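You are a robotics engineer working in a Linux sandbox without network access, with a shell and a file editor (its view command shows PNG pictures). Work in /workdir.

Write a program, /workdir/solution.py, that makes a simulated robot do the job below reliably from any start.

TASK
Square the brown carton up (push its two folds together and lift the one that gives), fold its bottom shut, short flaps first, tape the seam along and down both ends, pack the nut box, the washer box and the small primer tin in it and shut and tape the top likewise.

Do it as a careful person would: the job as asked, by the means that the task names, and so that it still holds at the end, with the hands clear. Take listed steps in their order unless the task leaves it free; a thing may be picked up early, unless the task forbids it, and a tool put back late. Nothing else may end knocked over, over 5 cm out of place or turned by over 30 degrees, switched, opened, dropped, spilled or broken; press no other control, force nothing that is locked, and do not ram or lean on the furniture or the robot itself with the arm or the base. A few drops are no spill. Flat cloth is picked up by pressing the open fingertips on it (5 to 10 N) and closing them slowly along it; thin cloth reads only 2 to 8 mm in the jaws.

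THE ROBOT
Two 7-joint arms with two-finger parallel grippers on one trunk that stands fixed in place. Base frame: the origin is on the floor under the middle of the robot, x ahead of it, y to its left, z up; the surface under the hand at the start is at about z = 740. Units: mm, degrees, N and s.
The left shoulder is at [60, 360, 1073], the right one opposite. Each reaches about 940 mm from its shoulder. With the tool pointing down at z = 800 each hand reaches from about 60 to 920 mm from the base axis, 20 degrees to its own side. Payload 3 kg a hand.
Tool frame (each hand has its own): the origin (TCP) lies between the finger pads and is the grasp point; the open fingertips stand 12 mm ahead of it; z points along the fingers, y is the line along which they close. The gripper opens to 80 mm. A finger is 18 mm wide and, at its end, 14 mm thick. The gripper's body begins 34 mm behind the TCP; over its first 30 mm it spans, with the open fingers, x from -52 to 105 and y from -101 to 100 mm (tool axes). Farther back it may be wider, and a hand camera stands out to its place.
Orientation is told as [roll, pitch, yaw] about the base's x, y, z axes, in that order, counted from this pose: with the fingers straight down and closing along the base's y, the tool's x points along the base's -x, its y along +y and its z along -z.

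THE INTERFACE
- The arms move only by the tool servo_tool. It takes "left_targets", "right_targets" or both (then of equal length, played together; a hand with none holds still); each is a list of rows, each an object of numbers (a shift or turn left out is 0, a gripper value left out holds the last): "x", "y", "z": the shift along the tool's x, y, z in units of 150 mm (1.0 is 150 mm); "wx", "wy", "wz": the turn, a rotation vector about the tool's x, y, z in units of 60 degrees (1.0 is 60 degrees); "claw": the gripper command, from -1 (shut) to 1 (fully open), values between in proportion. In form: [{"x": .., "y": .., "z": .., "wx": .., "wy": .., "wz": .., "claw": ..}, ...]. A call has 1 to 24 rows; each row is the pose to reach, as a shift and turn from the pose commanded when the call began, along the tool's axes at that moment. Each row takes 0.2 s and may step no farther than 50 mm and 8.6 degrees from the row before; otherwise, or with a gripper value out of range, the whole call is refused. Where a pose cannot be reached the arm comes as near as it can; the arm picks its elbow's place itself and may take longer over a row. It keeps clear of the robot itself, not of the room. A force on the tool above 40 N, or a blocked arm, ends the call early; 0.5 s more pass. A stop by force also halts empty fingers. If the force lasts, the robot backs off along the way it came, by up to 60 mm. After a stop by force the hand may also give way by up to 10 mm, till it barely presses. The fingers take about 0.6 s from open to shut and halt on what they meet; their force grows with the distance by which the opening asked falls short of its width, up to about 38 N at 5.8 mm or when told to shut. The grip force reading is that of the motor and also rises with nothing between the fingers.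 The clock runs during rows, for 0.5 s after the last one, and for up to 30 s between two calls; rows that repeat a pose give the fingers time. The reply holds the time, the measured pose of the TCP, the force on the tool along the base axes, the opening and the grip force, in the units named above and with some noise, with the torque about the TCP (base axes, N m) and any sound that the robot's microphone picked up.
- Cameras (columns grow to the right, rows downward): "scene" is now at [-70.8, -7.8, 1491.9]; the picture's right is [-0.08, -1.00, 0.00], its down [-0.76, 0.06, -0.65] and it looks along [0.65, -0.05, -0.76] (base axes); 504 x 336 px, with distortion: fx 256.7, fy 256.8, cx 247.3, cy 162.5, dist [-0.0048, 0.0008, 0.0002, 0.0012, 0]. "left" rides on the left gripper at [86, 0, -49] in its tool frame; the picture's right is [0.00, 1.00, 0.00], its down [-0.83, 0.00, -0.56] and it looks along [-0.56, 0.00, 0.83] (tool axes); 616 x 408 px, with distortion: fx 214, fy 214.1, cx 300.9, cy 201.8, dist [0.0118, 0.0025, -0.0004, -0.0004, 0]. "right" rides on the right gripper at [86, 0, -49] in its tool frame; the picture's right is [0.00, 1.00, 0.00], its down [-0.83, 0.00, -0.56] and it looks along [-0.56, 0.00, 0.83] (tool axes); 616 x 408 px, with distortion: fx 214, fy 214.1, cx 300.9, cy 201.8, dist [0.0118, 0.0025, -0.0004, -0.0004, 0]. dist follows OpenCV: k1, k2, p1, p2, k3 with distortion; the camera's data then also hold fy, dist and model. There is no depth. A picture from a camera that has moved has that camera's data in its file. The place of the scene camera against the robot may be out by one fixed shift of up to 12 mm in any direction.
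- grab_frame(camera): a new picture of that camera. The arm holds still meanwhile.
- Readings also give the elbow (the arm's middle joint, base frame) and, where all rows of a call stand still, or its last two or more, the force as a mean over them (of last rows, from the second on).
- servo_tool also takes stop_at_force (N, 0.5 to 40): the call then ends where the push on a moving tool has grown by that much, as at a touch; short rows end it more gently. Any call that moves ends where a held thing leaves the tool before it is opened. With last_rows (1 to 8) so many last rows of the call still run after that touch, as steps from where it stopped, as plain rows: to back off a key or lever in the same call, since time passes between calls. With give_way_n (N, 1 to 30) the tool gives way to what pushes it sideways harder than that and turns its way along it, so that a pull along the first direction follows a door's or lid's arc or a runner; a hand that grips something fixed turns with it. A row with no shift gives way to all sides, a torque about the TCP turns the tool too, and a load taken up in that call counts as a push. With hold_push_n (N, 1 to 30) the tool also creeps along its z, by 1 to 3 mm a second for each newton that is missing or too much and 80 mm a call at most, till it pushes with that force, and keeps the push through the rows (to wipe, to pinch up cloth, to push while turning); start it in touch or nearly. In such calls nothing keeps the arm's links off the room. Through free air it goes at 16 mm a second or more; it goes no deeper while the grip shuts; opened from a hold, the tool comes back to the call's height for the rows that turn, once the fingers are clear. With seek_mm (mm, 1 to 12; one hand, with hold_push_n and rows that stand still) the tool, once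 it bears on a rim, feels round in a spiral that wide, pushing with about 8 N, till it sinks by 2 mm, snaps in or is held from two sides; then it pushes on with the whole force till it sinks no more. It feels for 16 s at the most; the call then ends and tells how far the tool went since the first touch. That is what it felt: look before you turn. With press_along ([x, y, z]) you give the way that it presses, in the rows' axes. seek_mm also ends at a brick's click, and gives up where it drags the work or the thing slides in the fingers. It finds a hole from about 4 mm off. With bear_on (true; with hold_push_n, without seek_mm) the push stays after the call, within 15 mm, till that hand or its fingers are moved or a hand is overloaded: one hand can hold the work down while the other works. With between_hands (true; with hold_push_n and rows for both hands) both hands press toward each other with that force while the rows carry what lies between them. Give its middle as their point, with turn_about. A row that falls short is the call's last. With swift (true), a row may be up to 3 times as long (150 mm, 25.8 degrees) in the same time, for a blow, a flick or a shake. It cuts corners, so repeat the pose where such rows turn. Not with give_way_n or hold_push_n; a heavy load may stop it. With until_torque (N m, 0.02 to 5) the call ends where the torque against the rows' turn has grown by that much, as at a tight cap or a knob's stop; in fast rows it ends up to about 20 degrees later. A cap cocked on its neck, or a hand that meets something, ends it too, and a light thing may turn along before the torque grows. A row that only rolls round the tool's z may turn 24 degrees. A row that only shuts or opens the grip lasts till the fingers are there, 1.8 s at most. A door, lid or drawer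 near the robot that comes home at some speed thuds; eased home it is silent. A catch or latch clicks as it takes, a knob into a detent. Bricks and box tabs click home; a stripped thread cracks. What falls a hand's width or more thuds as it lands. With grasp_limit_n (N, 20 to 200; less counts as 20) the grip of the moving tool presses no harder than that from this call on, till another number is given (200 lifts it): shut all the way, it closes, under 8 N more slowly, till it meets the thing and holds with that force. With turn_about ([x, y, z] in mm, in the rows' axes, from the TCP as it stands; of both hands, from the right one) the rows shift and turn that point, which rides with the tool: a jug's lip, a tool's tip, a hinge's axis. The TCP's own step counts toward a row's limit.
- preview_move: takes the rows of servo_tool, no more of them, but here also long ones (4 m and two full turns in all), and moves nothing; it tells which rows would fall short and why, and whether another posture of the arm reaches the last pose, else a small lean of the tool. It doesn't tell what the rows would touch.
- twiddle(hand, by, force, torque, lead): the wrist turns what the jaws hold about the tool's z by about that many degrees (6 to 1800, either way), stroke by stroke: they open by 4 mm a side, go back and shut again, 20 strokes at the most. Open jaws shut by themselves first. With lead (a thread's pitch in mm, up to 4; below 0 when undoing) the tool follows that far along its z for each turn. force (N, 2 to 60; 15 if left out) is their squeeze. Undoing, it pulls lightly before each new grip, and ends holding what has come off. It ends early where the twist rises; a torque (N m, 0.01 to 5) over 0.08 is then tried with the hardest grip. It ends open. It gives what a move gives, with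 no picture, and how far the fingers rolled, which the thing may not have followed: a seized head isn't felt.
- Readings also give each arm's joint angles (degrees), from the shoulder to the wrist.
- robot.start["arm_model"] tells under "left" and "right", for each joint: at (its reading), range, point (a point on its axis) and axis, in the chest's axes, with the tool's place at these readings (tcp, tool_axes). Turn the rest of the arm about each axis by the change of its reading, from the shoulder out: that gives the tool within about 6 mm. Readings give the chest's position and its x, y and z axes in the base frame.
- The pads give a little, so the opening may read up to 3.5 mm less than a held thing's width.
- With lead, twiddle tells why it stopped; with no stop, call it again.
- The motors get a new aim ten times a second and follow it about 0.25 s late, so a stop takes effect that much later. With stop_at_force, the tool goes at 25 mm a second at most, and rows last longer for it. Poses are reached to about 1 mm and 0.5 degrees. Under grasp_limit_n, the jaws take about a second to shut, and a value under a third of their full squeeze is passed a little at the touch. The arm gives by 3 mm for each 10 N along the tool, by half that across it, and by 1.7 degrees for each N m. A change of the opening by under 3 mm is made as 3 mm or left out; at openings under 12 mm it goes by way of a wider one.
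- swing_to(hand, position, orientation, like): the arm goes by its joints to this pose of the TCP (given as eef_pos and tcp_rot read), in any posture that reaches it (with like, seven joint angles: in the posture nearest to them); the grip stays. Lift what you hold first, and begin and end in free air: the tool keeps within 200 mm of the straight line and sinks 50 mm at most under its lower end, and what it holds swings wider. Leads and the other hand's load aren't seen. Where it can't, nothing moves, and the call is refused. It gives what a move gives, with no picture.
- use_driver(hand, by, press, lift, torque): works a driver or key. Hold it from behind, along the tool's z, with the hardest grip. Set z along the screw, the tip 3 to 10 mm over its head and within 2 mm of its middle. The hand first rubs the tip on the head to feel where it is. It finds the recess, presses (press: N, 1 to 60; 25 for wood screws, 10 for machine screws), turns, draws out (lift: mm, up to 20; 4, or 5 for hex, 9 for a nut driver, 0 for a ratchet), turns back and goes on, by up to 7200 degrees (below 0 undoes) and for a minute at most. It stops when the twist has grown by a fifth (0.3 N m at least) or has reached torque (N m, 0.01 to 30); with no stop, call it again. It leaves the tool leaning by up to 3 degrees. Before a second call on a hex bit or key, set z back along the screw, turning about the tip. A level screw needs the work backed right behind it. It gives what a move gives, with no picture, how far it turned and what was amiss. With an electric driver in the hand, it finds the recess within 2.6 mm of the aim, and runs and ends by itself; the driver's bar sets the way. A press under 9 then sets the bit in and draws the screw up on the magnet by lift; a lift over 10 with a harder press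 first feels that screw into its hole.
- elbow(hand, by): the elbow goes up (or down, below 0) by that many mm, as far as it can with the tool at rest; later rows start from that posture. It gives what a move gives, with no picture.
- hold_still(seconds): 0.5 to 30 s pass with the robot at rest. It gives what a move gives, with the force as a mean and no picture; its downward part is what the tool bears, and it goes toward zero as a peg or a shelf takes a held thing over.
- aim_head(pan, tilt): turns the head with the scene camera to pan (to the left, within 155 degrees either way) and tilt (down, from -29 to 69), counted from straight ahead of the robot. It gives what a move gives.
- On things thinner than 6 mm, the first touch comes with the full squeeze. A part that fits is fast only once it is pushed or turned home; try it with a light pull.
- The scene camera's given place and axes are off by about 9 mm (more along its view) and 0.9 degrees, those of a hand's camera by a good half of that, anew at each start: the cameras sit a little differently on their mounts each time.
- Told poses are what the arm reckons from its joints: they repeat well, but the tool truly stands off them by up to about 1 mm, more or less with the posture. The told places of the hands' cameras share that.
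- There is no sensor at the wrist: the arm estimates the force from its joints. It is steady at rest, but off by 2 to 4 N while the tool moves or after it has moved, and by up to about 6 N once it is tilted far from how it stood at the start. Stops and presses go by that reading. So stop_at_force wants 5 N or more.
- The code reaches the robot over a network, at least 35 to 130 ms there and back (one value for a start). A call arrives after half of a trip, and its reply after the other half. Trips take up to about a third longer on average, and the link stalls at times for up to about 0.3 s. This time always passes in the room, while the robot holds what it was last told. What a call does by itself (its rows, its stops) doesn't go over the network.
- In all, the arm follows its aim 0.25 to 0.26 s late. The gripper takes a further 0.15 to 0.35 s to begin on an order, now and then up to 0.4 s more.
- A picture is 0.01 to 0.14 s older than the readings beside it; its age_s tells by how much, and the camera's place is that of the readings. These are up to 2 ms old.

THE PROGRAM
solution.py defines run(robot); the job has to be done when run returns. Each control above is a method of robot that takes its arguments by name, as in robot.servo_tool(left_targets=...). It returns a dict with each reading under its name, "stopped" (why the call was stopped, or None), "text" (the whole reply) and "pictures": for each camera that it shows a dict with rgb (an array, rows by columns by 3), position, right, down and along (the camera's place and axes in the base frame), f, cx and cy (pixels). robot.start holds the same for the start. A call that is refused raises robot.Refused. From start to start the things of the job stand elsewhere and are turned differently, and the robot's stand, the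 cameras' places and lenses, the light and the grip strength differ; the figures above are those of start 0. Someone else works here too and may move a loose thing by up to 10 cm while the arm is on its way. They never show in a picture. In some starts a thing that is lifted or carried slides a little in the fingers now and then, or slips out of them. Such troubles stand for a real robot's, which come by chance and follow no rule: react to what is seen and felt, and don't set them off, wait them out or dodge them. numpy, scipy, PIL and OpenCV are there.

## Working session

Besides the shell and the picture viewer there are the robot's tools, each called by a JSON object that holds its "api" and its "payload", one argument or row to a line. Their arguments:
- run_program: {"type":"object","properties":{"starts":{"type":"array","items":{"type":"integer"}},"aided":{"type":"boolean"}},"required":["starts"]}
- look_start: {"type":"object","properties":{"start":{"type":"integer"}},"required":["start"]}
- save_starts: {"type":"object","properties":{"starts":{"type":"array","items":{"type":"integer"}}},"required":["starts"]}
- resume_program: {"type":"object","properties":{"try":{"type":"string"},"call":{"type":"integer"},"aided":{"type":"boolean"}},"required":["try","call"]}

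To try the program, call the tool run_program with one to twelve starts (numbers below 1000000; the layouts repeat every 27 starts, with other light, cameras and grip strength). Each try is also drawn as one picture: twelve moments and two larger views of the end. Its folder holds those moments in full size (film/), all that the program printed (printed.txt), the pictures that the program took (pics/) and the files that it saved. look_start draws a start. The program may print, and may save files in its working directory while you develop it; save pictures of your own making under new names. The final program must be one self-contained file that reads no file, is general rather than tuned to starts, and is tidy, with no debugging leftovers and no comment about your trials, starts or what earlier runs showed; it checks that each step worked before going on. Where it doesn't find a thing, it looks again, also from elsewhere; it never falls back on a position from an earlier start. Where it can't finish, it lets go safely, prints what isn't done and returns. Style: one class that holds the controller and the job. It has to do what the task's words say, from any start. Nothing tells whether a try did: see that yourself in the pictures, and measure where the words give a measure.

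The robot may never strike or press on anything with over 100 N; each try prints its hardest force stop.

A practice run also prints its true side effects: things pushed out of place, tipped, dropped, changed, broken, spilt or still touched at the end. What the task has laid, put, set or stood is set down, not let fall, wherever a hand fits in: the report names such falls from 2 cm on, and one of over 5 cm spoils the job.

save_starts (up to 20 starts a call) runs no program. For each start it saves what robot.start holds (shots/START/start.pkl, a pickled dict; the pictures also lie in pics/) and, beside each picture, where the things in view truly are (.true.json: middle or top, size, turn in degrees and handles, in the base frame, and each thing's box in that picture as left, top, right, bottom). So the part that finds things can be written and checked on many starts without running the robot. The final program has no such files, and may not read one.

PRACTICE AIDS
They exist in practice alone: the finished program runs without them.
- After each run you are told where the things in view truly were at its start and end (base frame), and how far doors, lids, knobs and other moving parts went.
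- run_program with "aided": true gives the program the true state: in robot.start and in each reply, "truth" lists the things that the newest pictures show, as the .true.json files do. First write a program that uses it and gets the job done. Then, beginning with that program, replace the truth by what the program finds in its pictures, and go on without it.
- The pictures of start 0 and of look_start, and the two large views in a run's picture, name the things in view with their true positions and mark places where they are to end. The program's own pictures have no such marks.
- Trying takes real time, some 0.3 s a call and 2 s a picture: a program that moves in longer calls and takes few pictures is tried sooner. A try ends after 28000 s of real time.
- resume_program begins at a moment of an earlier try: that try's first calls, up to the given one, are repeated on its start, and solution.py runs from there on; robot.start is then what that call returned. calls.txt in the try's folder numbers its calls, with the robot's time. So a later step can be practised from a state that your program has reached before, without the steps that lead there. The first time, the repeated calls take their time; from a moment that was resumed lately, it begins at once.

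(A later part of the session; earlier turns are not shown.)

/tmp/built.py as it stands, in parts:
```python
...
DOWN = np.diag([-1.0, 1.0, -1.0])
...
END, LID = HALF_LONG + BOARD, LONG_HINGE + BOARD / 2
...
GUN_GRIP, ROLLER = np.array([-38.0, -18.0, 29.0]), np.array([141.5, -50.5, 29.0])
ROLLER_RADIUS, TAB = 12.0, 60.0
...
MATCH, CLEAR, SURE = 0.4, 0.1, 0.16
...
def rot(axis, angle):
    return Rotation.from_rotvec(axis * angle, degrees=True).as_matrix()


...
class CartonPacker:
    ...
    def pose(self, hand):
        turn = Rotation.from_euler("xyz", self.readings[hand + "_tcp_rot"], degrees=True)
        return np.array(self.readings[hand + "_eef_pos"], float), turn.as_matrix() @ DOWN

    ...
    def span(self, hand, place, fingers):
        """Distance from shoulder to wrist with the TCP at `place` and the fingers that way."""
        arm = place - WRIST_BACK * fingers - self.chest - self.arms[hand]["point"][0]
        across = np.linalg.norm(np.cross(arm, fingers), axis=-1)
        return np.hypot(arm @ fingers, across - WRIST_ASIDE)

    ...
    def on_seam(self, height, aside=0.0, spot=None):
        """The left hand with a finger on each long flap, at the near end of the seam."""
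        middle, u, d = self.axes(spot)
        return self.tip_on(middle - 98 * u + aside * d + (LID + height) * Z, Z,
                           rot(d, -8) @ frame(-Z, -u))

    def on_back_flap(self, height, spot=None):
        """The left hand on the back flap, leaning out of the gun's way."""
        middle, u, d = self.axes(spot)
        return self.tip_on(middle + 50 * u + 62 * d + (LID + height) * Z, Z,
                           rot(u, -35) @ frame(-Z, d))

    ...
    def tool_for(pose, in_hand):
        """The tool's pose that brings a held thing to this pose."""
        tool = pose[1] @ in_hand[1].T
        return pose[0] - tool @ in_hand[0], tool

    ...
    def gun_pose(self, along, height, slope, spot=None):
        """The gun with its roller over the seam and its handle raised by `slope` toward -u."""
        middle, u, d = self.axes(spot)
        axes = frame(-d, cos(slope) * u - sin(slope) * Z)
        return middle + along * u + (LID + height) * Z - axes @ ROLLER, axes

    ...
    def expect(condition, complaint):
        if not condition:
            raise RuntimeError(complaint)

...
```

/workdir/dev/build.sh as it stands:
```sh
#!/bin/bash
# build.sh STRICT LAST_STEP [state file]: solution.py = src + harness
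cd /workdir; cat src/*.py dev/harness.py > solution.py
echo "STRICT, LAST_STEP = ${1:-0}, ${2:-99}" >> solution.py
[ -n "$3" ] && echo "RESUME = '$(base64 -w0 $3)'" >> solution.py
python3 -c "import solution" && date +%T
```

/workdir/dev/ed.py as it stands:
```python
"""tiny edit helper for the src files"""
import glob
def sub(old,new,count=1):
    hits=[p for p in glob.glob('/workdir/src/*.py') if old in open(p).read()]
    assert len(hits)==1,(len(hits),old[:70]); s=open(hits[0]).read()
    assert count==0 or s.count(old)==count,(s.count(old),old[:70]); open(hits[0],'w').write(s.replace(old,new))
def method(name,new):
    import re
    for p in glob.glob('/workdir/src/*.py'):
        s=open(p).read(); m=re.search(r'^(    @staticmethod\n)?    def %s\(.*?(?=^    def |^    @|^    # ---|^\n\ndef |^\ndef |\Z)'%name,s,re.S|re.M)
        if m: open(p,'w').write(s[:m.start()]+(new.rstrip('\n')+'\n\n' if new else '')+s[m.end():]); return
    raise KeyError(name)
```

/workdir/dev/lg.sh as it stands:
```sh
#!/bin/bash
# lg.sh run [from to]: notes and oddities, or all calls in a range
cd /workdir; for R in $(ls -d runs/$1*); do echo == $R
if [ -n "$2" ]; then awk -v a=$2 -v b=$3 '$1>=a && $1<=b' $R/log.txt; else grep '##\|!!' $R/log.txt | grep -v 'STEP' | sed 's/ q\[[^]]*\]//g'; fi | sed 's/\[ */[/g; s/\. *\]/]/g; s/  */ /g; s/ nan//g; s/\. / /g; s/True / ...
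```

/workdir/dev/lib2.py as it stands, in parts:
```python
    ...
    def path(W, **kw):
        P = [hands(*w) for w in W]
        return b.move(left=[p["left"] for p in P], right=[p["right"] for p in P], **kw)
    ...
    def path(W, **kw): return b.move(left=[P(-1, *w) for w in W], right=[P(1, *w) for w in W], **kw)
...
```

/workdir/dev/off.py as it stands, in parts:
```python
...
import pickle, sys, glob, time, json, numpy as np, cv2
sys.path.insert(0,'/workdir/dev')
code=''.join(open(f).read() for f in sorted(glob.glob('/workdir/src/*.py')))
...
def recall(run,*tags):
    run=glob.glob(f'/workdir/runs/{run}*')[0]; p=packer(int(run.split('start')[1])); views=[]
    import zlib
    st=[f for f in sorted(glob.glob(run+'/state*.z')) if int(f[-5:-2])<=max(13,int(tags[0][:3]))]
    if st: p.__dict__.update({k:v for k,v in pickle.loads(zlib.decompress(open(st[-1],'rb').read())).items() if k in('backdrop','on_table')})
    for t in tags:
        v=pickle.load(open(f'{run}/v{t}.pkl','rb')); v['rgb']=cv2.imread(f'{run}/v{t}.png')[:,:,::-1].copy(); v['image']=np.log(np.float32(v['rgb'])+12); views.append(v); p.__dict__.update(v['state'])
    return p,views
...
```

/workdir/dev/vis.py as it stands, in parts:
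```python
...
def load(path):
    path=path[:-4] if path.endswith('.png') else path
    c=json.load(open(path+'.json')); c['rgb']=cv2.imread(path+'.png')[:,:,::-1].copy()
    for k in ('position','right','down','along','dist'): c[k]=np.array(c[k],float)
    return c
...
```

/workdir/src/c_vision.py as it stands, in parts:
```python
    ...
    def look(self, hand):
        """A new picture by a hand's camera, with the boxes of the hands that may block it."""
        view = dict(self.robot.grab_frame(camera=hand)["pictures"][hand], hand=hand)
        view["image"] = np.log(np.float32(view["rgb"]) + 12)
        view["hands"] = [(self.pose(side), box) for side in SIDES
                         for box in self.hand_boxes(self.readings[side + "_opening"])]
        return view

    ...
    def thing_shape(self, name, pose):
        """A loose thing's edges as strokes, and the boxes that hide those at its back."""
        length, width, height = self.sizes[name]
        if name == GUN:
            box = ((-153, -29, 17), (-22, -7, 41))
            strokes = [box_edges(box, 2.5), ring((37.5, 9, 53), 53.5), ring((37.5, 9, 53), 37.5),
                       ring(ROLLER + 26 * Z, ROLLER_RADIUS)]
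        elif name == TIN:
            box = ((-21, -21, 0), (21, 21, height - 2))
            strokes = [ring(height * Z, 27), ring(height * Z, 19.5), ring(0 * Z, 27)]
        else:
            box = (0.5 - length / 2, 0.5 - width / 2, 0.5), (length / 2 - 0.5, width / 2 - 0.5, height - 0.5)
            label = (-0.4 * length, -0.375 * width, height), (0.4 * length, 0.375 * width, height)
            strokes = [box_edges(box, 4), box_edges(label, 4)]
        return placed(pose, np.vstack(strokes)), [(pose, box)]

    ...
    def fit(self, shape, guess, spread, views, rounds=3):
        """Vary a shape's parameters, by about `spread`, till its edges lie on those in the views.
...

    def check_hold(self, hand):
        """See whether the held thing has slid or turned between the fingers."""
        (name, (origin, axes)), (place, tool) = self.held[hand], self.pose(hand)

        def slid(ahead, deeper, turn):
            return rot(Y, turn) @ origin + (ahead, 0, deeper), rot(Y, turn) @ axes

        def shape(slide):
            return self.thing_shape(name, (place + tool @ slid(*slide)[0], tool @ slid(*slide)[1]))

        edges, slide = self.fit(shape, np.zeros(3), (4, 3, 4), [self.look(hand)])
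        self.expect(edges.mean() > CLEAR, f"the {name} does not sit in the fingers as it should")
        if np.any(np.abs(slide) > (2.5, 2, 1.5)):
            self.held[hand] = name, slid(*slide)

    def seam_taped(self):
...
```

View /tmp/o.png

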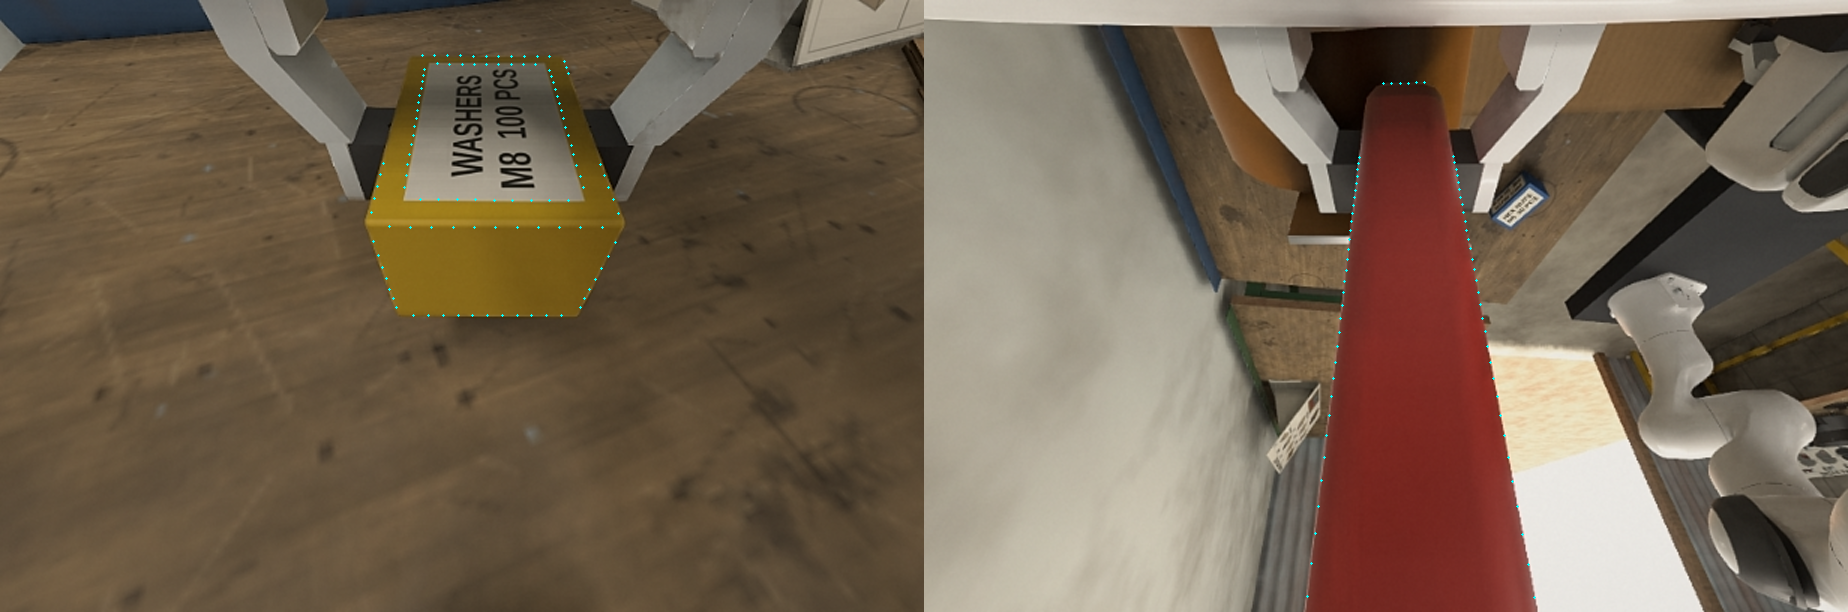

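```bash
cd /workdir; cat > /tmp/t.py <<'E'
import sys; sys.path.insert(0,'/workdir/dev')
from ed import *
sub("box = ((-153, -29, 17), (-22, -7, 41))","box = ((-153, -29, 17), (-13, -7, 41))")
method('check_hold','''    def check_hold(self, hand):
        """See whether the held thing has slid or turned between the fingers."""
        (name, (origin, axes)), (place, tool) = self.held[hand], self.pose(hand)

        def slid(slide):
            return rot(Y, slide[3]) @ origin + slide[:3], rot(Y, slide[3]) @ axes

        def shape(slide):
            return self.thing_shape(name, (place + tool @ slid(slide)[0], tool @ slid(slide)[1]))

        edges, slide = self.fit(shape, np.zeros(4), (4, 1, 3, 4), [self.look(hand)])
        self.expect(edges.mean() > CLEAR, f"the {name} does not sit in the fingers as it should")
        if np.any(np.abs(slide) > (2.5, 3, 2, 2)):
            self.held[hand] = name, slid(slide * (1, 0, 1, 1))
''')
E
python3 /tmp/t.py; dev/build.sh 1 99 runs/056_start12/state100.z; sed -n 98,103p runs/056_start12/calls.txt | cut -c1-150
```

```text
08:32:05
98 232.0 s servo_tool
99 232.1 s grab_frame
100 232.2 s grab_frame
101 237.6 s servo_tool
102 237.7 s grab_frame
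103 243.1 s servo_tool
```

{"api": "resume_program", "payload": {
  "try": "056_start12",
  "call": 100,
  "aided": true
}}

```text
start 12: the program ran to its end; ended at 264 s after 18 calls; force stops 0; side effects: parcel back bottom is still touched; parcel front bottom is still touched; parcel gun is still touched; picture: runs/057_start12/film.png
truly, at the start (base frame, mm): nut box middle [540.0, 126.0, 759.0], turned -112.0 degrees; brown carton inside top [651.0, -181.0, 828.0], turned -137.0 degrees; washer box middle [722.0, 37.0, 756.0], turned -117.0 degrees; small primer tin middle [614.0, 237.0, 760.0], turned 70.0 degrees; brown carton back bottom flap middle [493.0, -260.0, 752.0], turned to 0.0 degrees (shut 90.0, open 0.0); brown carton back wall middle [557.0, -329.0, 752.0], turned to 178.0 degrees (shut 90.0, open 0.0); brown carton right bottom flap middle [470.0, -287.0, 745.0], turned to -0.0 degrees (shut 90.0, open 0.0); brown carton front bottom flap middle [617.0, -145.0, 742.0], turned to 0.0 degrees (shut 90.0, open 0.0); brown carton back top flap middle [621.0, -398.0, 752.0], turned to 0.0 degrees (shut 90.0, open 0.0); brown carton left bottom flap middle [646.0, -124.0, 749.0], turned to 0.0 degrees (shut 90.0, open 0.0); brown carton left wall middle [707.0, -190.0, 749.0], turned to 2.0 degrees (shut 90.0, open 0.0); brown carton front top flap middle [745.0, -282.0, 742.0], turned to 0.0 degrees (shut 90.0, open 0.0); brown carton left top flap middle [768.0, -256.0, 749.0], turned to 0.0 degrees (shut 90.0, open 0.0)
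truly, at the end (base frame, mm): brown carton middle [663.0, -255.0, 876.0], turned 11.0 degrees; nut box middle [540.0, 126.0, 759.0], turned -112.0 degrees; brown carton inside top [646.0, -170.0, 921.0], turned 11.0 degrees; washer box middle [740.0, 189.0, 756.0], turned -20.0 degrees; small primer tin middle [614.0, 237.0, 760.0], turned 70.0 degrees; brown carton left bottom flap middle [569.0, -186.0, 923.0], turned to 89.7 degrees (shut 90.0, open 0.0); red tape gun middle [836.0, -131.0, 1109.0], turned -176.0 degrees; brown carton left wall middle [526.0, -194.0, 876.0], turned to 89.9 degrees (shut 90.0, open 0.0); brown carton back bottom flap middle [637.0, -127.0, 927.0], turned to 90.0 degrees (shut 90.0, open 0.0); brown carton front bottom flap middle [654.0, -213.0, 927.0], turned to 89.7 degrees (shut 90.0, open 0.0); brown carton back wall middle [629.0, -85.0, 876.0], turned to 90.1 degrees (shut 90.0, open 0.0); brown carton left top flap middle [526.0, -194.0, 787.0], turned to 0.0 degrees (shut 90.0, open 0.0); brown carton right bottom flap middle [723.0, -155.0, 923.0], turned to 89.7 degrees (shut 90.0, open 0.0); brown carton back top flap middle [629.0, -86.0, 783.0], turned to 1.1 degrees (shut 90.0, open 0.0); brown carton right wall middle [765.0, -146.0, 876.0], turned to 89.9 degrees (shut 90.0, open 0.0); carton leaflet middle [967.0, -318.0, 873.0], turned -87.0 degrees
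truly, parts that move: brown carton back bottom flap turns from 90 (shut) to 0 (open) degrees: 0 at the start, -0.1 to 90 on the way, 90 at the end; brown carton back wall turns from 90 (shut) to 0 (open) degrees: 178 at the start, 48 to 178 on the way, 90.1 at the end; brown carton right bottom flap turns from 90 (shut) to 0 (open) degrees: -0 at the start, -0 to 119.7 on the way, 89.7 at the end; brown carton front bottom flap turns from 90 (shut) to 0 (open) degrees: 0 at the start, 0 to 90 on the way, 89.7 at the end; brown carton back top flap turns from 90 (shut) to 0 (open) degrees: 0 at the start, -0.1 to 1.1 on the way, 1.1 at the end; brown carton left bottom flap turns from 90 (shut) to 0 (open) degrees: 0 at the start, 0 to 119.5 on the way, 89.7 at the end; brown carton left wall turns from 90 (shut) to 0 (open) degrees: 2 at the start, 2 to 132 on the way, 89.9 at the end; brown carton front top flap turns from 90 (shut) to 0 (open) degrees: 0 at the start, 0 to 4.5 on the way, 1.7 at the end
Trying to tape the bottom: a pose was out of reach.
```

```bash
cd /workdir; W=420 dev/lg.sh 057 100 125
```

```text
== runs/057_start12
102 STEP 10 tape the bottom 08:35:36
103 236s travel<tape_seam L[556 -181 1037] F[0.1 0.4 -0.5] o80 q[40 34 12 77 -15 67 67] R[614 -627 960] F[0.9 -0.4 -1.1] o80 q[-21 18 -5 111 2 51 -27] 
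104 measure tape gun m1.00 e0.39 [674 -626.7 -7] err [0 0.3 0] tilt 0
105 242s tape_seam L[557 -186 982] F[-0.8 0.2 3.7] o80 q[41 37 11 79 -16 61 68] 
106 244s tape_seam L[557 -186 944] F[1.6 0 9.9] o54 q[41 40 11 81 -17 57 69] 
107 246s travel<pick R[634 -640 838] F[0.3 0 -0.3] o80 q[-23 34 -4 107 3 39 -21] 
108 measure tape gun m0.87 e0.38 [675.4 -627.4 -7.1] err [1.4 -0.4 -0.1] tilt 0
109 252s pick<tape_seam R[636 -641 799] F[-0.7 -0.3 -1.5] o45 q[-23 38 -3 106 3 36 -21] 
110 253s pick<tape_seam R[635 -640 769] F[0.4 -0.3 0.7] o45 q[-23 42 -3 105 3 33 -21] 
111 255s grip<pick R[636 -640 769] F[-0.6 -0.8 2.8] o22 q[-23 42 -3 105 4 33 -21] 
112 256s pick<tape_seam R[635 -640 799] F[0.9 0.2 -5.5] o22 q[-23 39 -3 106 3 36 -21] 
113 261s travel<run_gun R[821 -160 1148] F[-2.8 -0.8 -7.7] o22 q[-11 59 25 44 64 91 79] 
114 263s travel<run_gun R[820 -135 1146] F[-3.9 -0.7 -6.3] o22 q[-6 71 27 26 64 96 88] !! right hand out of reach, approached as far as the arm can: row 2 (row 2: the arm is stretched; short by 12.0 mm and 0.0 degrees)
115 hold tape gun e0.45 n70 [0.7 0 -0.1 -0]
116 264s run_gun<tape_seam R[820 -135 1146] F[-3.9 -0.9 -6.6] o22 q[-6 72 27 24 64 96 89] !! right hand out of reach, approached as far as the arm can: row 1 (row 1: the arm is stretched; short by 15.0 mm and 0.0 degrees)
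116 RECOVER
```

```bash
cd /workdir; dev/build.sh 1 99 runs/056_start12/state072.z
```

```text
08:42:44
```

{"api": "resume_program", "payload": {
  "try": "056_start12",
  "call": 72,
  "aided": true
}}

```text
start 12: the program ran to its end; ended at 263 s after 45 calls; force stops 0; side effects: parcel back bottom is still touched; parcel front bottom is still touched; parcel gun is still touched; picture: runs/058_start12/film.png
truly, at the start (base frame, mm): nut box middle [540.0, 126.0, 759.0], turned -112.0 degrees; brown carton inside top [651.0, -181.0, 828.0], turned -137.0 degrees; washer box middle [722.0, 37.0, 756.0], turned -117.0 degrees; small primer tin middle [614.0, 237.0, 760.0], turned 70.0 degrees; brown carton back bottom flap middle [493.0, -260.0, 752.0], turned to 0.0 degrees (shut 90.0, open 0.0); brown carton back wall middle [557.0, -329.0, 752.0], turned to 178.0 degrees (shut 90.0, open 0.0); brown carton right bottom flap middle [470.0, -287.0, 745.0], turned to -0.0 degrees (shut 90.0, open 0.0); brown carton front bottom flap middle [617.0, -145.0, 742.0], turned to 0.0 degrees (shut 90.0, open 0.0); brown carton back top flap middle [621.0, -398.0, 752.0], turned to 0.0 degrees (shut 90.0, open 0.0); brown carton left bottom flap middle [646.0, -124.0, 749.0], turned to 0.0 degrees (shut 90.0, open 0.0); brown carton left wall middle [707.0, -190.0, 749.0], turned to 2.0 degrees (shut 90.0, open 0.0); brown carton front top flap middle [745.0, -282.0, 742.0], turned to 0.0 degrees (shut 90.0, open 0.0); brown carton left top flap middle [768.0, -256.0, 749.0], turned to 0.0 degrees (shut 90.0, open 0.0)
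truly, at the end (base frame, mm): brown carton middle [660.0, -254.0, 876.0], turned 9.0 degrees; nut box middle [540.0, 126.0, 759.0], turned -112.0 degrees; brown carton inside top [646.0, -169.0, 921.0], turned 9.0 degrees; washer box middle [740.0, 189.0, 756.0], turned -20.0 degrees; small primer tin middle [614.0, 237.0, 760.0], turned 70.0 degrees; brown carton left bottom flap middle [569.0, -181.0, 923.0], turned to 89.7 degrees (shut 90.0, open 0.0); red tape gun middle [844.0, -137.0, 1108.0], turned -177.0 degrees; brown carton left wall middle [526.0, -188.0, 876.0], turned to 89.9 degrees (shut 90.0, open 0.0); brown carton front bottom flap middle [653.0, -212.0, 927.0], turned to 89.6 degrees (shut 90.0, open 0.0); brown carton back bottom flap middle [639.0, -126.0, 927.0], turned to 90.0 degrees (shut 90.0, open 0.0); brown carton back wall middle [632.0, -83.0, 876.0], turned to 90.1 degrees (shut 90.0, open 0.0); brown carton left top flap middle [526.0, -188.0, 787.0], turned to 0.0 degrees (shut 90.0, open 0.0); brown carton right bottom flap middle [724.0, -156.0, 923.0], turned to 89.7 degrees (shut 90.0, open 0.0); brown carton back top flap middle [632.0, -84.0, 783.0], turned to 1.6 degrees (shut 90.0, open 0.0); brown carton right wall middle [766.0, -149.0, 876.0], turned to 89.9 degrees (shut 90.0, open 0.0); carton leaflet middle [967.0, -318.0, 873.0], turned -87.0 degrees
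truly, parts that move: brown carton back bottom flap turns from 90 (shut) to 0 (open) degrees: 0 at the start, -0.1 to 90 on the way, 90 at the end; brown carton back wall turns from 90 (shut) to 0 (open) degrees: 178 at the start, 48 to 178 on the way, 90.1 at the end; brown carton right bottom flap turns from 90 (shut) to 0 (open) degrees: -0 at the start, -0 to 119.7 on the way, 89.7 at the end; brown carton front bottom flap turns from 90 (shut) to 0 (open) degrees: 0 at the start, -0.1 to 90 on the way, 89.6 at the end; brown carton back top flap turns from 90 (shut) to 0 (open) degrees: 0 at the start, -0.1 to 1.6 on the way, 1.6 at the end; brown carton left bottom flap turns from 90 (shut) to 0 (open) degrees: 0 at the start, 0 to 119.5 on the way, 89.7 at the end; brown carton left wall turns from 90 (shut) to 0 (open) degrees: 2 at the start, 2 to 132 on the way, 89.9 at the end; brown carton front top flap turns from 90 (shut) to 0 (open) degrees: 0 at the start, 0 to 4.5 on the way, 0.9 at the end
Trying to tape the bottom: a pose was out of reach.
```

```bash
cd /workdir; W=330 dev/lg.sh 058; cat > /tmp/t.py <<'E'
import sys; sys.path.insert(0,'/workdir/dev')
from off import *
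p,(v,)=recall('056','072r')
print(p.table_edge,p.chest,p.arms['right']['point'][0])
origin, in_hand = np.zeros(3), (-DOWN @ GUN_GRIP, DOWN)
for spot in ((646,-169,9),(646,-169,11),(640,-175,5),(640,-175,0),(640,-175,-5),(640,-175,-10),(620,-175,0),(600,-175,0)):
    spot=np.array(spot,float)
    poses = [("left", p.on_seam(95, spot=spot)), ("left", p.on_back_flap(40, spot))]
    for stroke in ((END + 28, 40, 92),(END + 45, 40, 92), (-END - 12, -TAB, 15), (-END - 12, 0, 20)):
        poses.append(("right", p.tool_for(p.gun_pose(*stroke, spot), in_hand)))
    print(spot,[round(float(p.span(h,a,b[:,2]))) for h,(a,b) in poses])
E
python3 /tmp/t.py; cat dev/mock.py
```

```text
== runs/058_start12
83 carton e0.29 e0.29 n707 [642.7 -175.7 5.3 87.2 0.3 60.3 -0.8 59.9] drift [2.7 -0.7 0.3] err [0.7 -0.7 0.3 -0.4 0.3 -0.3 -0.8 -0.6] 1s
102 carton e0.26 e0.26 n615 [646.8 -167.8 9.4 89.7 46.2 85.3 36.7 87.1] drift [4.1 7.9 4.1] err [0.8 0.7 0.4 -0.6 0.3 -1.6 0.7 0.1] 1s
104 measure tape gun m1.00 e0.40 [674.3 -626.8 -6.9] err [0.3 0.2 0.1] tilt 0
108 measure tape gun m0.87 e0.39 [675.3 -627.4 -7.1] err [1.3 -0.4 -0.1] tilt 0
113 262s travel<run_gun R[828 -139 1146] F[-3.3 -1 -7.3] o22 !! right hand out of reach, approached as far as the arm can: row 20 (row 20: the arm is stretched; short by 6.0 mm and 0.0 degrees)
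114 hold tape gun e0.45 n64 [0.6 -0.1 -0.8 -0]
115 263s run_gun<tape_seam R[828 -139 1145] F[-3.9 -0.6 -6.3] o22 !! right hand out of reach, approached as far as the arm can: row 1 (row 1: the arm is stretched; short by 10.0 mm and 0.0 degrees)
115 RECOVER
390.0 [   0.3    0.  1073.1] [60.0, -360.0, 0.0]
[ 646. -169.    9.] [653, 617, 722, 739, 269, 257]
[ 646. -169.   11.] [656, 612, 729, 745, 280, 269]
[ 640. -175.    5.] [647, 626, 703, 720, 243, 229]
[ 640. -175.    0.] [639, 641, 686, 703, 220, 205]
[ 640. -175.   -5.] [631, 656, 668, 685, 204, 188]
[ 640. -175.  -10.] [624, 672, 649, 666, 197, 180]
[ 620. -175.    0.] [626, 624, 666, 683, 202, 185]
[ 600. -175.    0.] [614, 607, 646, 663, 184, 166]
"""kinematic mock: runs the job's motions on the true layouts and reports reach and clearance"""
import sys; sys.path.insert(0,'/workdir/dev')
from off import *
from lay import layout
import vis, inspect as insp
def table_edge(s):
    c=vis.load(f'/workdir/shots/{s}/pics/000_scene'); im=np.log(np.float32(vis.rectify(c,(0,0,740),X,Y,(300,700),(-500,200),0.5))+12)
    g=np.median(im[...,0]-im[...,2],0); return 300+2*(np.argmax(g[6:]-g[:-6])+3)
class Sim:
    def __init__(s,p): s.p=p; s.start=p.robot.start; s.cmd=dict(p.aim); s.r=dict(s.start); s.time=0; s.notes={}; s.q={h:np.array(s.r[h+'_joint angles']) for h in SIDES}
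    def note(s,kind,v):
        f=[x for x in insp.stack(0) if x.function not in ('note','servo_tool','move','follow','shift','approach','look_from','roll')]
        k=kind+'@'+f[0].function+(':'+f[1].function if f[0].function in('travel','lower') else '')
        s.notes[k]=max(s.notes.get(k,0),round(v))
    def track(s,h,pose):
        p=s.p; q=s.q[h]; low,high=np.transpose(p.arms[h]['range'])
        for k in range(5):
            place,tool,points,axes=p.forward(h,q)
            miss=np.r_[(pose[0]-place)/300,cv2.Rodrigues(pose[1]@tool.T)[0].ravel()]
            J=np.vstack([np.cross(axes,place-points).T/300,axes.T]); used=(2*q-low-high)/(high-low)
            W=np.diag(1/(1+30*used**20)); Ji=W@J.T@np.linalg.inv(J@W@J.T+1e-4*np.eye(6)); e=-0.04*used**7*(k<2)
            d=Ji@(miss-J@e)+e; q=np.clip(q+np.degrees(d/max(1,4*abs(d).max())),low,high)
        s.q[h]=q; place,tool=p.forward(h,q)[:2]; return np.linalg.norm(place-pose[0])+100*abs(tool-pose[1]).max()
    def servo_tool(s,**kw):
        p=s.p; n=max(len(kw.get(h+'_targets',())) for h in SIDES); base=dict(s.cmd); assert 1<=n<=24
        H=p.relief(0,'carton'); plates=p.carton_shape(p.carton)[1] if p.carton is not None else []
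        fn=[x.function for x in insp.stack(0)]
        if 'pick' in fn or 'put_down' in fn: H=p.backdrop
        for i in range(n):
            body={}
            for h in SIDES:
                if h+'_targets' in kw:
                    r=kw[h+'_targets'][i]; o,A=base[h]
                    new=o+A@[r['x'],r['y'],r['z']]*150, A@rot(np.array([r['wx'],r['wy'],r['wz']]),60)
                    assert np.linalg.norm(new[0]-s.cmd[h][0])<=50 and np.degrees(Rotation.from_matrix(s.cmd[h][1].T@new[1]).magnitude())<=8.6
                    s.cmd[h]=new; e=s.track(h,new)
                    if e>4: s.note('reach-'+h[0],e)
                    if e>30: s.q[h]=p.posture(h,new)
                    if 'claw' in r:
                        assert -1<=r['claw']<=1; s.r[h+'_opening']=40*(r['claw']+1)
                        if r['claw']==-1: s.r[h+'_opening']=(22 if h=='right' and p.stance!='lying' else 50) if 'pick' in fn else 3
                body[h]=placed(s.cmd[h],box_points(p.hand_boxes(s.r[h+'_opening']),22))
                if h in p.held: body[h]=np.vstack([body[h],placed(s.cmd[h],placed(p.held[h][1],box_points(p.bulk(p.held[h][0]),22)))])
                if h+'_targets' in kw:
                    d=np.max(H[cells(body[h])]-body[h][:,2])
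                    if d>2: s.note('hit-'+h[0],d)
                    if 'travel' in fn:
                        for (o,A),(lo,hi) in plates:
                            l=(body[h]-o)@A
                            k=np.all((l>np.array(lo)-4)&(l<np.array(hi)+4),1).sum()
                            if k: s.note('carton-'+h[0],k)
            from scipy.spatial import cKDTree
            d=cKDTree(body['left']).query(body['right'],distance_upper_bound=30)[0].min()
            if d<20: s.note('hands',20-d)
        s.time+=0.2*n+0.6
        for h in SIDES:
            s.r[h+'_eef_pos']=s.cmd[h][0]; s.r[h+'_tcp_rot']=Rotation.from_matrix(s.cmd[h][1]@DOWN).as_euler('xyz',degrees=True); s.r[h+'_joint angles']=s.q[h]
        return dict(s.r,text='heard: rip snap',stopped=None)
class Mock(CartonPacker):
    def survey(s):
        for stops in SURVEY: s.travel({hand:(np.array([560,y,TABLE+280]),frame(-Z,rot(Z,heading)@X)) for hand,(y,heading) in zip(SIDES,stops)},80)
        T={k.replace('red ',''):v for k,v in layout(s.n).items()}; T.update(EXTRA.get(str(s.n),{}))
        s.carton=np.r_[T['brown carton']['centre'][:2],T['brown carton']['yaw'],2,0,0,0,0.]
        for n in SIZES: s.things[n]=tpose(T[n])
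        s.table_edge=table_edge(s.n); s.on_table=((MAP_GRID[:,0]>s.table_edge)&(MAP_GRID[:,1]<380)).reshape(MAP_SHAPE)
        o,A=standing(*T['foot']); b,a,_=((MAP_GRID-o)@A).T
        s.backdrop=np.float32(TABLE+np.clip(2*b+8,0,270)*(abs(a)<215)).reshape(MAP_SHAPE); s.trail=[]
    def look(s,h): return None
    def measure(s,*a): return True
    def measure_carton(s,v):
        c=s.carton[:3].round().astype(int).tolist()
        if not s.trail or s.trail[-1]!=c: s.trail.append(c)
        return True
    def put_down(s,hand,pose):
        if s.held[hand][0]!=GUN: s.trail.append((hand[0],s.held[hand][0][:3],pose[0][:2].round().astype(int).tolist()))
        super().put_down(hand,pose)
    def confirm_carton(s,*a): pass
    def check_hold(s,h): pass
    def seam_taped(s): return s.carton[FRONT]>80
    def lies_inside(s,n): return True
EXTRA=json.load(open('/workdir/dev/extra.json'))
if __name__=='__main__':
    import warnings; warnings.simplefilter('ignore')
    for n in map(int,sys.argv[1:]):
        p=packer(n,Mock); p.n=n; p.robot=Sim(p); err=''
        try:
            for what,step,*a in p.steps(): step(*a)
        except RuntimeError as e: err=f'FAILED {what}: {e}'
        print(n,f'edge{p.table_edge} t{p.robot.time:.0f}',str(p.trail).replace(' ',''),err,*[f'{k}={v}' for k,v in p.robot.notes.items()],flush=True)
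```

```bash
cd /workdir; cat dev/t_preview.py | head -60; ls runs | tr '\n' ' '; cat runs/055_start22/printed.txt | cut -c1-220 | head -70; cat dev/p12.py
```

```text
import pickle, warnings, time
warnings.simplefilter("ignore")
class Rec:
    def __init__(s, p): s.p, s.cmd, s.r, s.rows = p, dict(p.aim), dict(p.readings), [dict(p.aim)]
    def servo_tool(s, **kw):
        base = dict(s.cmd)
        for i in range(max(len(kw.get(h + "_targets", ())) for h in SIDES)):
            for h in SIDES:
                if h + "_targets" in kw:
                    r = kw[h + "_targets"][i]; o, A = base[h]
                    s.cmd[h] = o + A @ [r["x"], r["y"], r["z"]] * 150, A @ rot(np.array([r["wx"], r["wy"], r["wz"]]), 60)
            s.rows.append(dict(s.cmd))
        for h in SIDES:
            s.r[h + "_eef_pos"] = s.cmd[h][0]; s.r[h + "_tcp_rot"] = Rotation.from_matrix(s.cmd[h][1] @ DOWN).as_euler("xyz", degrees=True)
        return dict(s.r, text="heard: rip snap", stopped=None)
class Dry(CartonPacker):
    def expect(s, *a): pass
    def look(s, h): pass
    def inspect(s): pass
    def locate(s, *a): pass
    def confirm_carton(s): pass
    def check_hold(s, h): pass
    def seam_taped(s): return False
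    def travel(s, goals, opening=None):
        for h in goals: s.readings[h + "_joint angles"] = s.posture(h, s.aim[h])
        super().travel(goals, opening)
def keys(rows):
    V = np.array([np.concatenate([np.r_[r[h][0], 120 * r[h][1].ravel()] for h in SIDES]) for r in rows]); K = [0, len(V) - 1]
    while len(K) < min(25, len(V)):
        d = np.zeros(len(V))
        for a, b in zip(K, K[1:]):
            e = V[b] - V[a]; t = np.clip((V[a:b] - V[a]) @ e / (e @ e + 1e-9), 0, 1); d[a:b] = np.linalg.norm(V[a:b] - V[a] - t[:, None] * e, axis=1)
        d[K] = -1; K = sorted(K + [int(d.argmax())])
    return [rows[k] for k in K[1:]]
def run(robot):
    p = CartonPacker(robot)
    p.travel({h: (np.array([580, -200 + 160 * s, 1130.]), rot(X, -20 * s) @ frame(-Z, s * Y)) for h, s in SIDES.items()}, 80)
    out = {}; t0 = time.time()
    for name, stance, rest, yaws in (("fold_long_flaps", "bottom up", (88, 0, 61, 0, 61), (-6, 12)), ("tape_seam", "bottom up", (90, 46, 87, 35, 87), (-6, 12)), ("fold_long_flaps", "upright", (88, 0, 61, 0, 61), (3,)), ("tape_seam", "upright", (90, 46, 87, 35, 87), (-6, 12)), ("turn_upright", "bottom up", (90,) * 5, (0,)), ("fold_short_flaps", "upright", (90, 0, 0, 0, 0), (-88, -55)), ("stand_bottom_up", "lying", (80, 0, 0, 0, 0), (-88,))):
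        for yaw, x, y in product(yaws, (520, 570, 620, 670, 720), (-340, -280, -220, -160, -100)):
            d = Dry(robot); d.readings = dict(p.readings); d.aim = dict(p.aim); d.robot = Rec(d)
            d.stance, d.carton = stance, np.array([x, y, yaw, *rest], float); d.things[GUN] = standing(700, -640, 0)
            d.best_spot = lambda *a, **k: np.array([x, y, yaw], float)
            try:
                getattr(d, name)(); K = keys(d.robot.rows)
                r = robot.preview_move(**{h + "_targets": [p.row(h, k[h], None) for k in K] for h in SIDES}); text = r["text"]
            except Exception as e: text = "ERR " + repr(e); K = None
            out[name, stance, yaw, x, y] = text, K
        pickle.dump(out, open("preview.pkl", "wb"))
    print(time.time() - t0)
003_start1 004_start6 005_start6 006_start2 007_start6 008_start6 009_start6 010_start6 011_start6 012_start6 013_start6 014_start6 015_start6 016_start6 017_start6 018_start6 019_start6 020_start6 021_start6 022_start6 023_start6 024_start6 025_start6 026_start6 027_start6 028_start6 029_start6 030_start6 031_start6 032_start6 033_start7 034_start7 035_start7 036_start7 037_start7 038_start7 039_start7 040_start7 041_start7 042_start7 043_start7 044_start7 045_start7 046_start7 047_start7 048_start7 049_start7 050_start7 051_start7 052_start7 053_start0 054_start12 054_start17 054_start19 054_start26 054_start6 055_start22 056_start12 057_start12 058_start12 369.9252007007599
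def run(robot):
    b = Base(robot); b.top = V(570, -200, 930)
    def rel(tag):
        r = robot.grab_frame(camera="left"); t = {t["name"]: t for t in r["truth"]}.get("washer box"); p, R = b.pose("left")
        cv2.imwrite(tag + ".png", r["pictures"]["left"]["rgb"][:, :, ::-1])
        print(tag, b.r["time_s"], b.r["left_opening"], b.r["left_grip_force"], b.force("left"), t and (V(*t["centre"]) - p, t["yaw"], t["tilt"]), b.r["stopped"])
    R = frame(-Z, x=rot(Z, 3) @ X) @ rot(Y, 20); p = V(810, 59.3, 765); b.grip("left", 70)
    b.reach("left", (p + 60 * Z, R)); b.move(left=(p, R), opening=70, step=15); rel("open"); b.grip("left", 0, grasp_limit_n=25); rel("grip")
    b.strict = False
    p1 = V(700, 230, 765)
    for k, q in enumerate([p + 15 * Z, p + 30 * Z, p + 60 * Z, p + 60 * Z] + [p + 60 * Z + (p1 - p) * a for a in (.25, .5, .75, 1, 1, 1)]):
        b.go("left", q); rel(f"c{k}")
        if b.r["left_opening"] < 30: return
    b.go("left", p1 + 2 * Z, step=8); rel("down"); b.grip("left", 70); b.go("left", p1 + 90 * Z); rel("up")
```

```bash
cd /workdir; python3 - <<'E'
import pickle,re
o=pickle.load(open('runs/055_start22/preview.pkl','rb'))
for name,stance,yaw in sorted({k[:3] for k in o}):
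    if name not in('tape_seam','fold_long_flaps'): continue
    print(name,stance,yaw)
    for x in (520,570,620,670,720):
        row=[]
        for y in (-280,-220,-160,-100):
            t=o[name,stance,yaw,x,y][0]
            m=re.findall(r'row (\d+): ([^;]*); short by ([\d.]+)',t)
            w=max(m,key=lambda a:float(a[2])) if m else None
            row.append(f"{w[0]}:{w[1][-12:]}:{float(w[2]):.0f}" if w else 'ok')
        print('  ',x,row)
E
grep -n "def tape" -A32 dev/lib2.py | cut -c1-220 | head -50; grep -h "run_gun\|far\|near\|cut" runs/04[0-9]*/printed.txt | cut -c1-200 | tail -12
```

```text
fold_long_flaps bottom up -6
   520 ['9:he shoulder):97', '13:he shoulder):108', '14:he shoulder):67', '14:he shoulder):28']
   570 ['9:he shoulder):155', '13:he shoulder):121', '14:he shoulder):79', '14:he shoulder):41']
   620 ['6:he shoulder):1', '9:he shoulder):87', '13:he shoulder):101', '14:he shoulder):61']
   670 ['6:he shoulder):1', '6:he shoulder):1', '9:he shoulder):68', '13:he shoulder):91']
   720 ['6:he shoulder):1', '6:he shoulder):1', '6:he shoulder):1', '9:he shoulder):150']
fold_long_flaps bottom up 12
   520 ['8:he other arm:24', '8:he other arm:13', '23:he other arm:27', 'ok']
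   570 ['9:he other arm:50', '24:he other arm:80', 'ok', 'ok']
   620 ['19:is stretched:7', 'ok', 'ok', 'ok']
   670 ['19:is stretched:21', 'ok', 'ok', 'ok']
   720 ['11:is stretched:5', 'ok', 'ok', 'ok']
fold_long_flaps upright 3
   520 ['6:he other arm:32', '24:he other arm:78', 'ok', 'ok']
   570 ['24:he other arm:48', 'ok', 'ok', 'ok']
   620 ['ok', 'ok', 'ok', 'ok']
   670 ['ok', 'ok', 'ok', 'ok']
   720 ['19:is stretched:12', 'ok', 'ok', 'ok']
tape_seam bottom up -6
   520 ['8:he shoulder):11', '9:he shoulder):3', '9:he shoulder):3', '9:he shoulder):11']
   570 ['9:he shoulder):5', '8:he shoulder):7', '9:he shoulder):4', '9:he shoulder):10']
   620 ['9:is stretched:51', '9:is stretched:56', '9:is stretched:65', '9:is stretched:53']
   670 ['9:is stretched:72', '9:is stretched:63', '9:is stretched:73', '9:is stretched:56']
   720 ['9:is stretched:55', '9:is stretched:58', '9:is stretched:43', '9:is stretched:46']
tape_seam bottom up 12
   520 ['ok', 'ok', "20:robot's body:23", '20:he shoulder):42']
   570 ['ok', 'ok', 'ok', 'ok']
   620 ['2:is stretched:5', 'ok', 'ok', 'ok']
   670 ['11:he other arm:57', '10:is stretched:41', '10:is stretched:40', '10:is stretched:44']
   720 ['11:is stretched:98', '11:is stretched:93', '10:is stretched:92', '10:is stretched:95']
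tape_seam upright -6
   520 ['9:he shoulder):4', '9:he shoulder):4', '9:he shoulder):14', '9:he shoulder):14']
   570 ['9:he shoulder):6', '9:he shoulder):5', '9:he shoulder):16', '9:he shoulder):13']
   620 ['10:is stretched:54', '9:he shoulder):8', '9:is stretched:46', '9:is stretched:51']
   670 ['9:is stretched:74', '10:is stretched:66', '9:is stretched:72', '9:is stretched:58']
   720 ['9:is stretched:55', '9:is stretched:61', '9:is stretched:44', '7:he shoulder):18']
tape_seam upright 12
   520 ['ok', 'ok', 'ok', 'ok']
   570 ['ok', 'ok', 'ok', 'ok']
   620 ['ok', 'ok', 'ok', 'ok']
   670 ['4:is stretched:57', '10:is stretched:38', '10:is stretched:37', '10:is stretched:40']
   720 ['11:is stretched:95', '10:is stretched:89', '10:is stretched:89', '10:is stretched:92']
174:def tape(b, m, u, held=None):
175-    d = np.cross(Z, u); T = -u
176-    def C(s, h, phi, side=0): return gun_pose(m + s * u + side * d + (53.8 + h) * Z, T, phi)
177-    def ln(tag, cams=()): line(b, tag, cams); p, R = b.pose("right"); r = p + R @ ROLLER - m; print("   roller", V(r @ u, r @ d, r[2] - 53.8), [round(a) for a in b.r["right_joint angles"]])
178-    if held: h, G = held
179-    else:
180-        g = dict(b.truth["red tape gun"]); G = rot(Z, g["yaw"]); h = V(*g["handles"][0]) + G @ V(55, 0, 0)
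181-        b.reach("right", (h + 250 * Z, G @ R0))
182-        press_long(b, m, u)
183-        take_gun(b)
184-    b.move(right=[(V(600, -600, 950), None), C(30, -100, 90, -220), C(60, 30, 90, -150), C(100, 30, 95), C(148, 25, 92), C(146, -55, 95)])
185-    b.move(right=C(131, -55, 96), step=5); ln("t_touch")
186-    b.move(right=[C(130, 0, 96)] + [C(123.3 + 7 * cs(a)[0], 7 * cs(a)[1], 96) for a in (30, 60, 90)] + [C(50, 7, 95)], step=10); ln("t_50")
187-    b.go("left", b.cmd["left"][0] + 40 * Z - 20 * u)
188-    R = rot(u, -35) @ frame(-Z, x=d)
189-    def H(h): return tip_on(m + 50 * u + 62 * d + (53.8 + h) * Z, Z, R)
190-    b.go("left", b.cmd["left"][0] + 160 * d); b.reach("left", H(40)); b.move(left=H(-9), step=10, opening=76); ln("hold")
191-    b.move(right=[C(-40, 7, 65), C(-110, 6, 30)], step=15); ln("t_end", ("scene",))
192-    b.move(right=[C(-121, 6, 25)] + [C(-123.3 - 11.5 * cs(a)[1], -4 + 10 * cs(a)[0], 20) for a in (30, 60, 90)], step=8); ln("t_c2", ("scene",))
193-    b.move(right=C(-133, -15, 18), step=8); ln("t_15", ("scene",))
194-    b.move(right=C(-132, -35, 15), step=8); ln("t_35", ("scene",))
195-    b.move(right=C(-131, -55, 15), step=8); ln("t_down", ("scene",))
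196-    b.move(right=[C(-131, -55, a) for a in (25, 35, 45, 51)], step=15); ln("cut", ("scene",))
197-    b.move(right=[C(-150, -55, 48), C(-150, 30, 70, -170)])
198-    b.go("left", b.cmd["left"][0] + 80 * Z)
199-    b.move(right=[C(-100, -80, 80, -260), (h + 130 * Z, G @ R0)]); b.move(right=[(h + 20 * Z, None)]); b.go("right", h, step=6); b.grip("right", 45); b.go("right", h + 150 * Z); line(b, "gun_back", ("right", "scene")
    m, yaw = true_carton(b); yaw = near + (yaw - near + 90) % 180 - 90
    left hand out of reach, approached as far as the arm can: row 7 (row 7: joint 7 at its end (1 is at the shoulder); short by 3.0 mm and 2.0 degrees)
    left hand out of reach, approached as far as the arm can: row 17 (row 17: the arm would meet the other arm; short by 25.0 mm and 7.0 degrees)
    left hand out of reach, approached as far as the arm can: row 3 (row 3: the arm is stretched; short by 7.0 mm and 3.0 degrees)
    left hand out of reach, approached as far as the arm can: row 3 (row 3: joint 7 at its end (1 is at the shoulder); short by 9.0 mm and 6.0 degrees)
    stops so far: 1, the hardest at 78 N
```

```bash
cd /workdir; grep -H -A1 "t_down\|t_touch\|^cut" runs/0[2-5][0-9]*/printed.txt | cut -c1-230 | tail -18; python3 - <<'E'
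import pickle
s=pickle.load(open('shots/0/start.pkl','rb')); a=s['arm_model']['right']; print(a['range']); print(a['point']); print(a['at'])
E
```

```text
runs/032_start6/printed.txt-[163] cut47 FL[-0.5  2.4  7.7] FR[-3.8  3.7 -5.9] 
--
runs/038_start7/printed.txt:[149] t_touch FL[0.  1.  8.9] FR[-2.3 -0.1 -3.5] 
runs/038_start7/printed.txt-   roller [136.3   0.5 -52.8] [-16, 56, 18, 61, 73, 91, 69]
--
runs/038_start7/printed.txt:[173] t_down FL[ 5.3 -1.  12.1] FR[-22.5  -3.2  13.5] 
runs/038_start7/printed.txt:   TRUE t_down: BB=90 FB=90 LB=90 RB=90 BT=1 FT=0 RT=-0 BW=90 LW=90 RW=90 | carton:[645, -314, 876] y5.0 t90 inside:[638, -227, 921] y5.0 tNone
runs/038_start7/printed.txt-   roller [-127.8   -0.6  -39.3] [-32, 2, 12, 162, 68, 96, -65]
--
runs/039_start7/printed.txt:[149] t_touch FL[0.  1.  8.9] FR[-2.3 -0.1 -3.5] 
runs/039_start7/printed.txt-   roller [136.3   0.5 -52.8] [-16, 56, 18, 61, 73, 91, 69]
--
runs/039_start7/printed.txt:[175] t_down FL[ 1.2 -0.2 12.3] FR[-12.4  -0.3   0.7]  heard: rip
runs/039_start7/printed.txt:   TRUE t_down: BB=90 FB=90 LB=90 RB=90 BT=1 FT=1 RT=-0 BW=90 LW=90 RW=90 | carton:[638, -316, 876] y3.0 t90 inside:[633, -229, 921] y3.0 tNone
runs/039_start7/printed.txt-   roller [-132.9    0.2  -56.7] [-32, 3, 12, 162, 68, 96, -60]
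--
runs/046_start7/printed.txt:[149] t_touch FL[-0.9  0.9  9.3] FR[-0.7  0.6 -3.7]  heard: rip
runs/046_start7/printed.txt-   roller [135.9   0.5 -53.1] [0.3, -0.6, -0.81] [ 0.   0.  -0.5]
[[-164.0, 164.0], [-99.0, 99.0], [-164.0, 164.0], [6.0, 174.0], [-164.0, 164.0], [-33.0, 179.0], [-209.0, 119.0]]
[[60.0, -360.0, 0.0], [60.0, -360.0, 0.0], [-68.0, -372.5, 288.6], [6.1, -358.6, 322.1], [379.3, -297.8, 215.9], [379.3, -297.8, 215.9], [466.1, -284.3, 108.8]]
[5.58, -24.02, 4.6, 141.77, 2.13, 62.26, 8.78]
```

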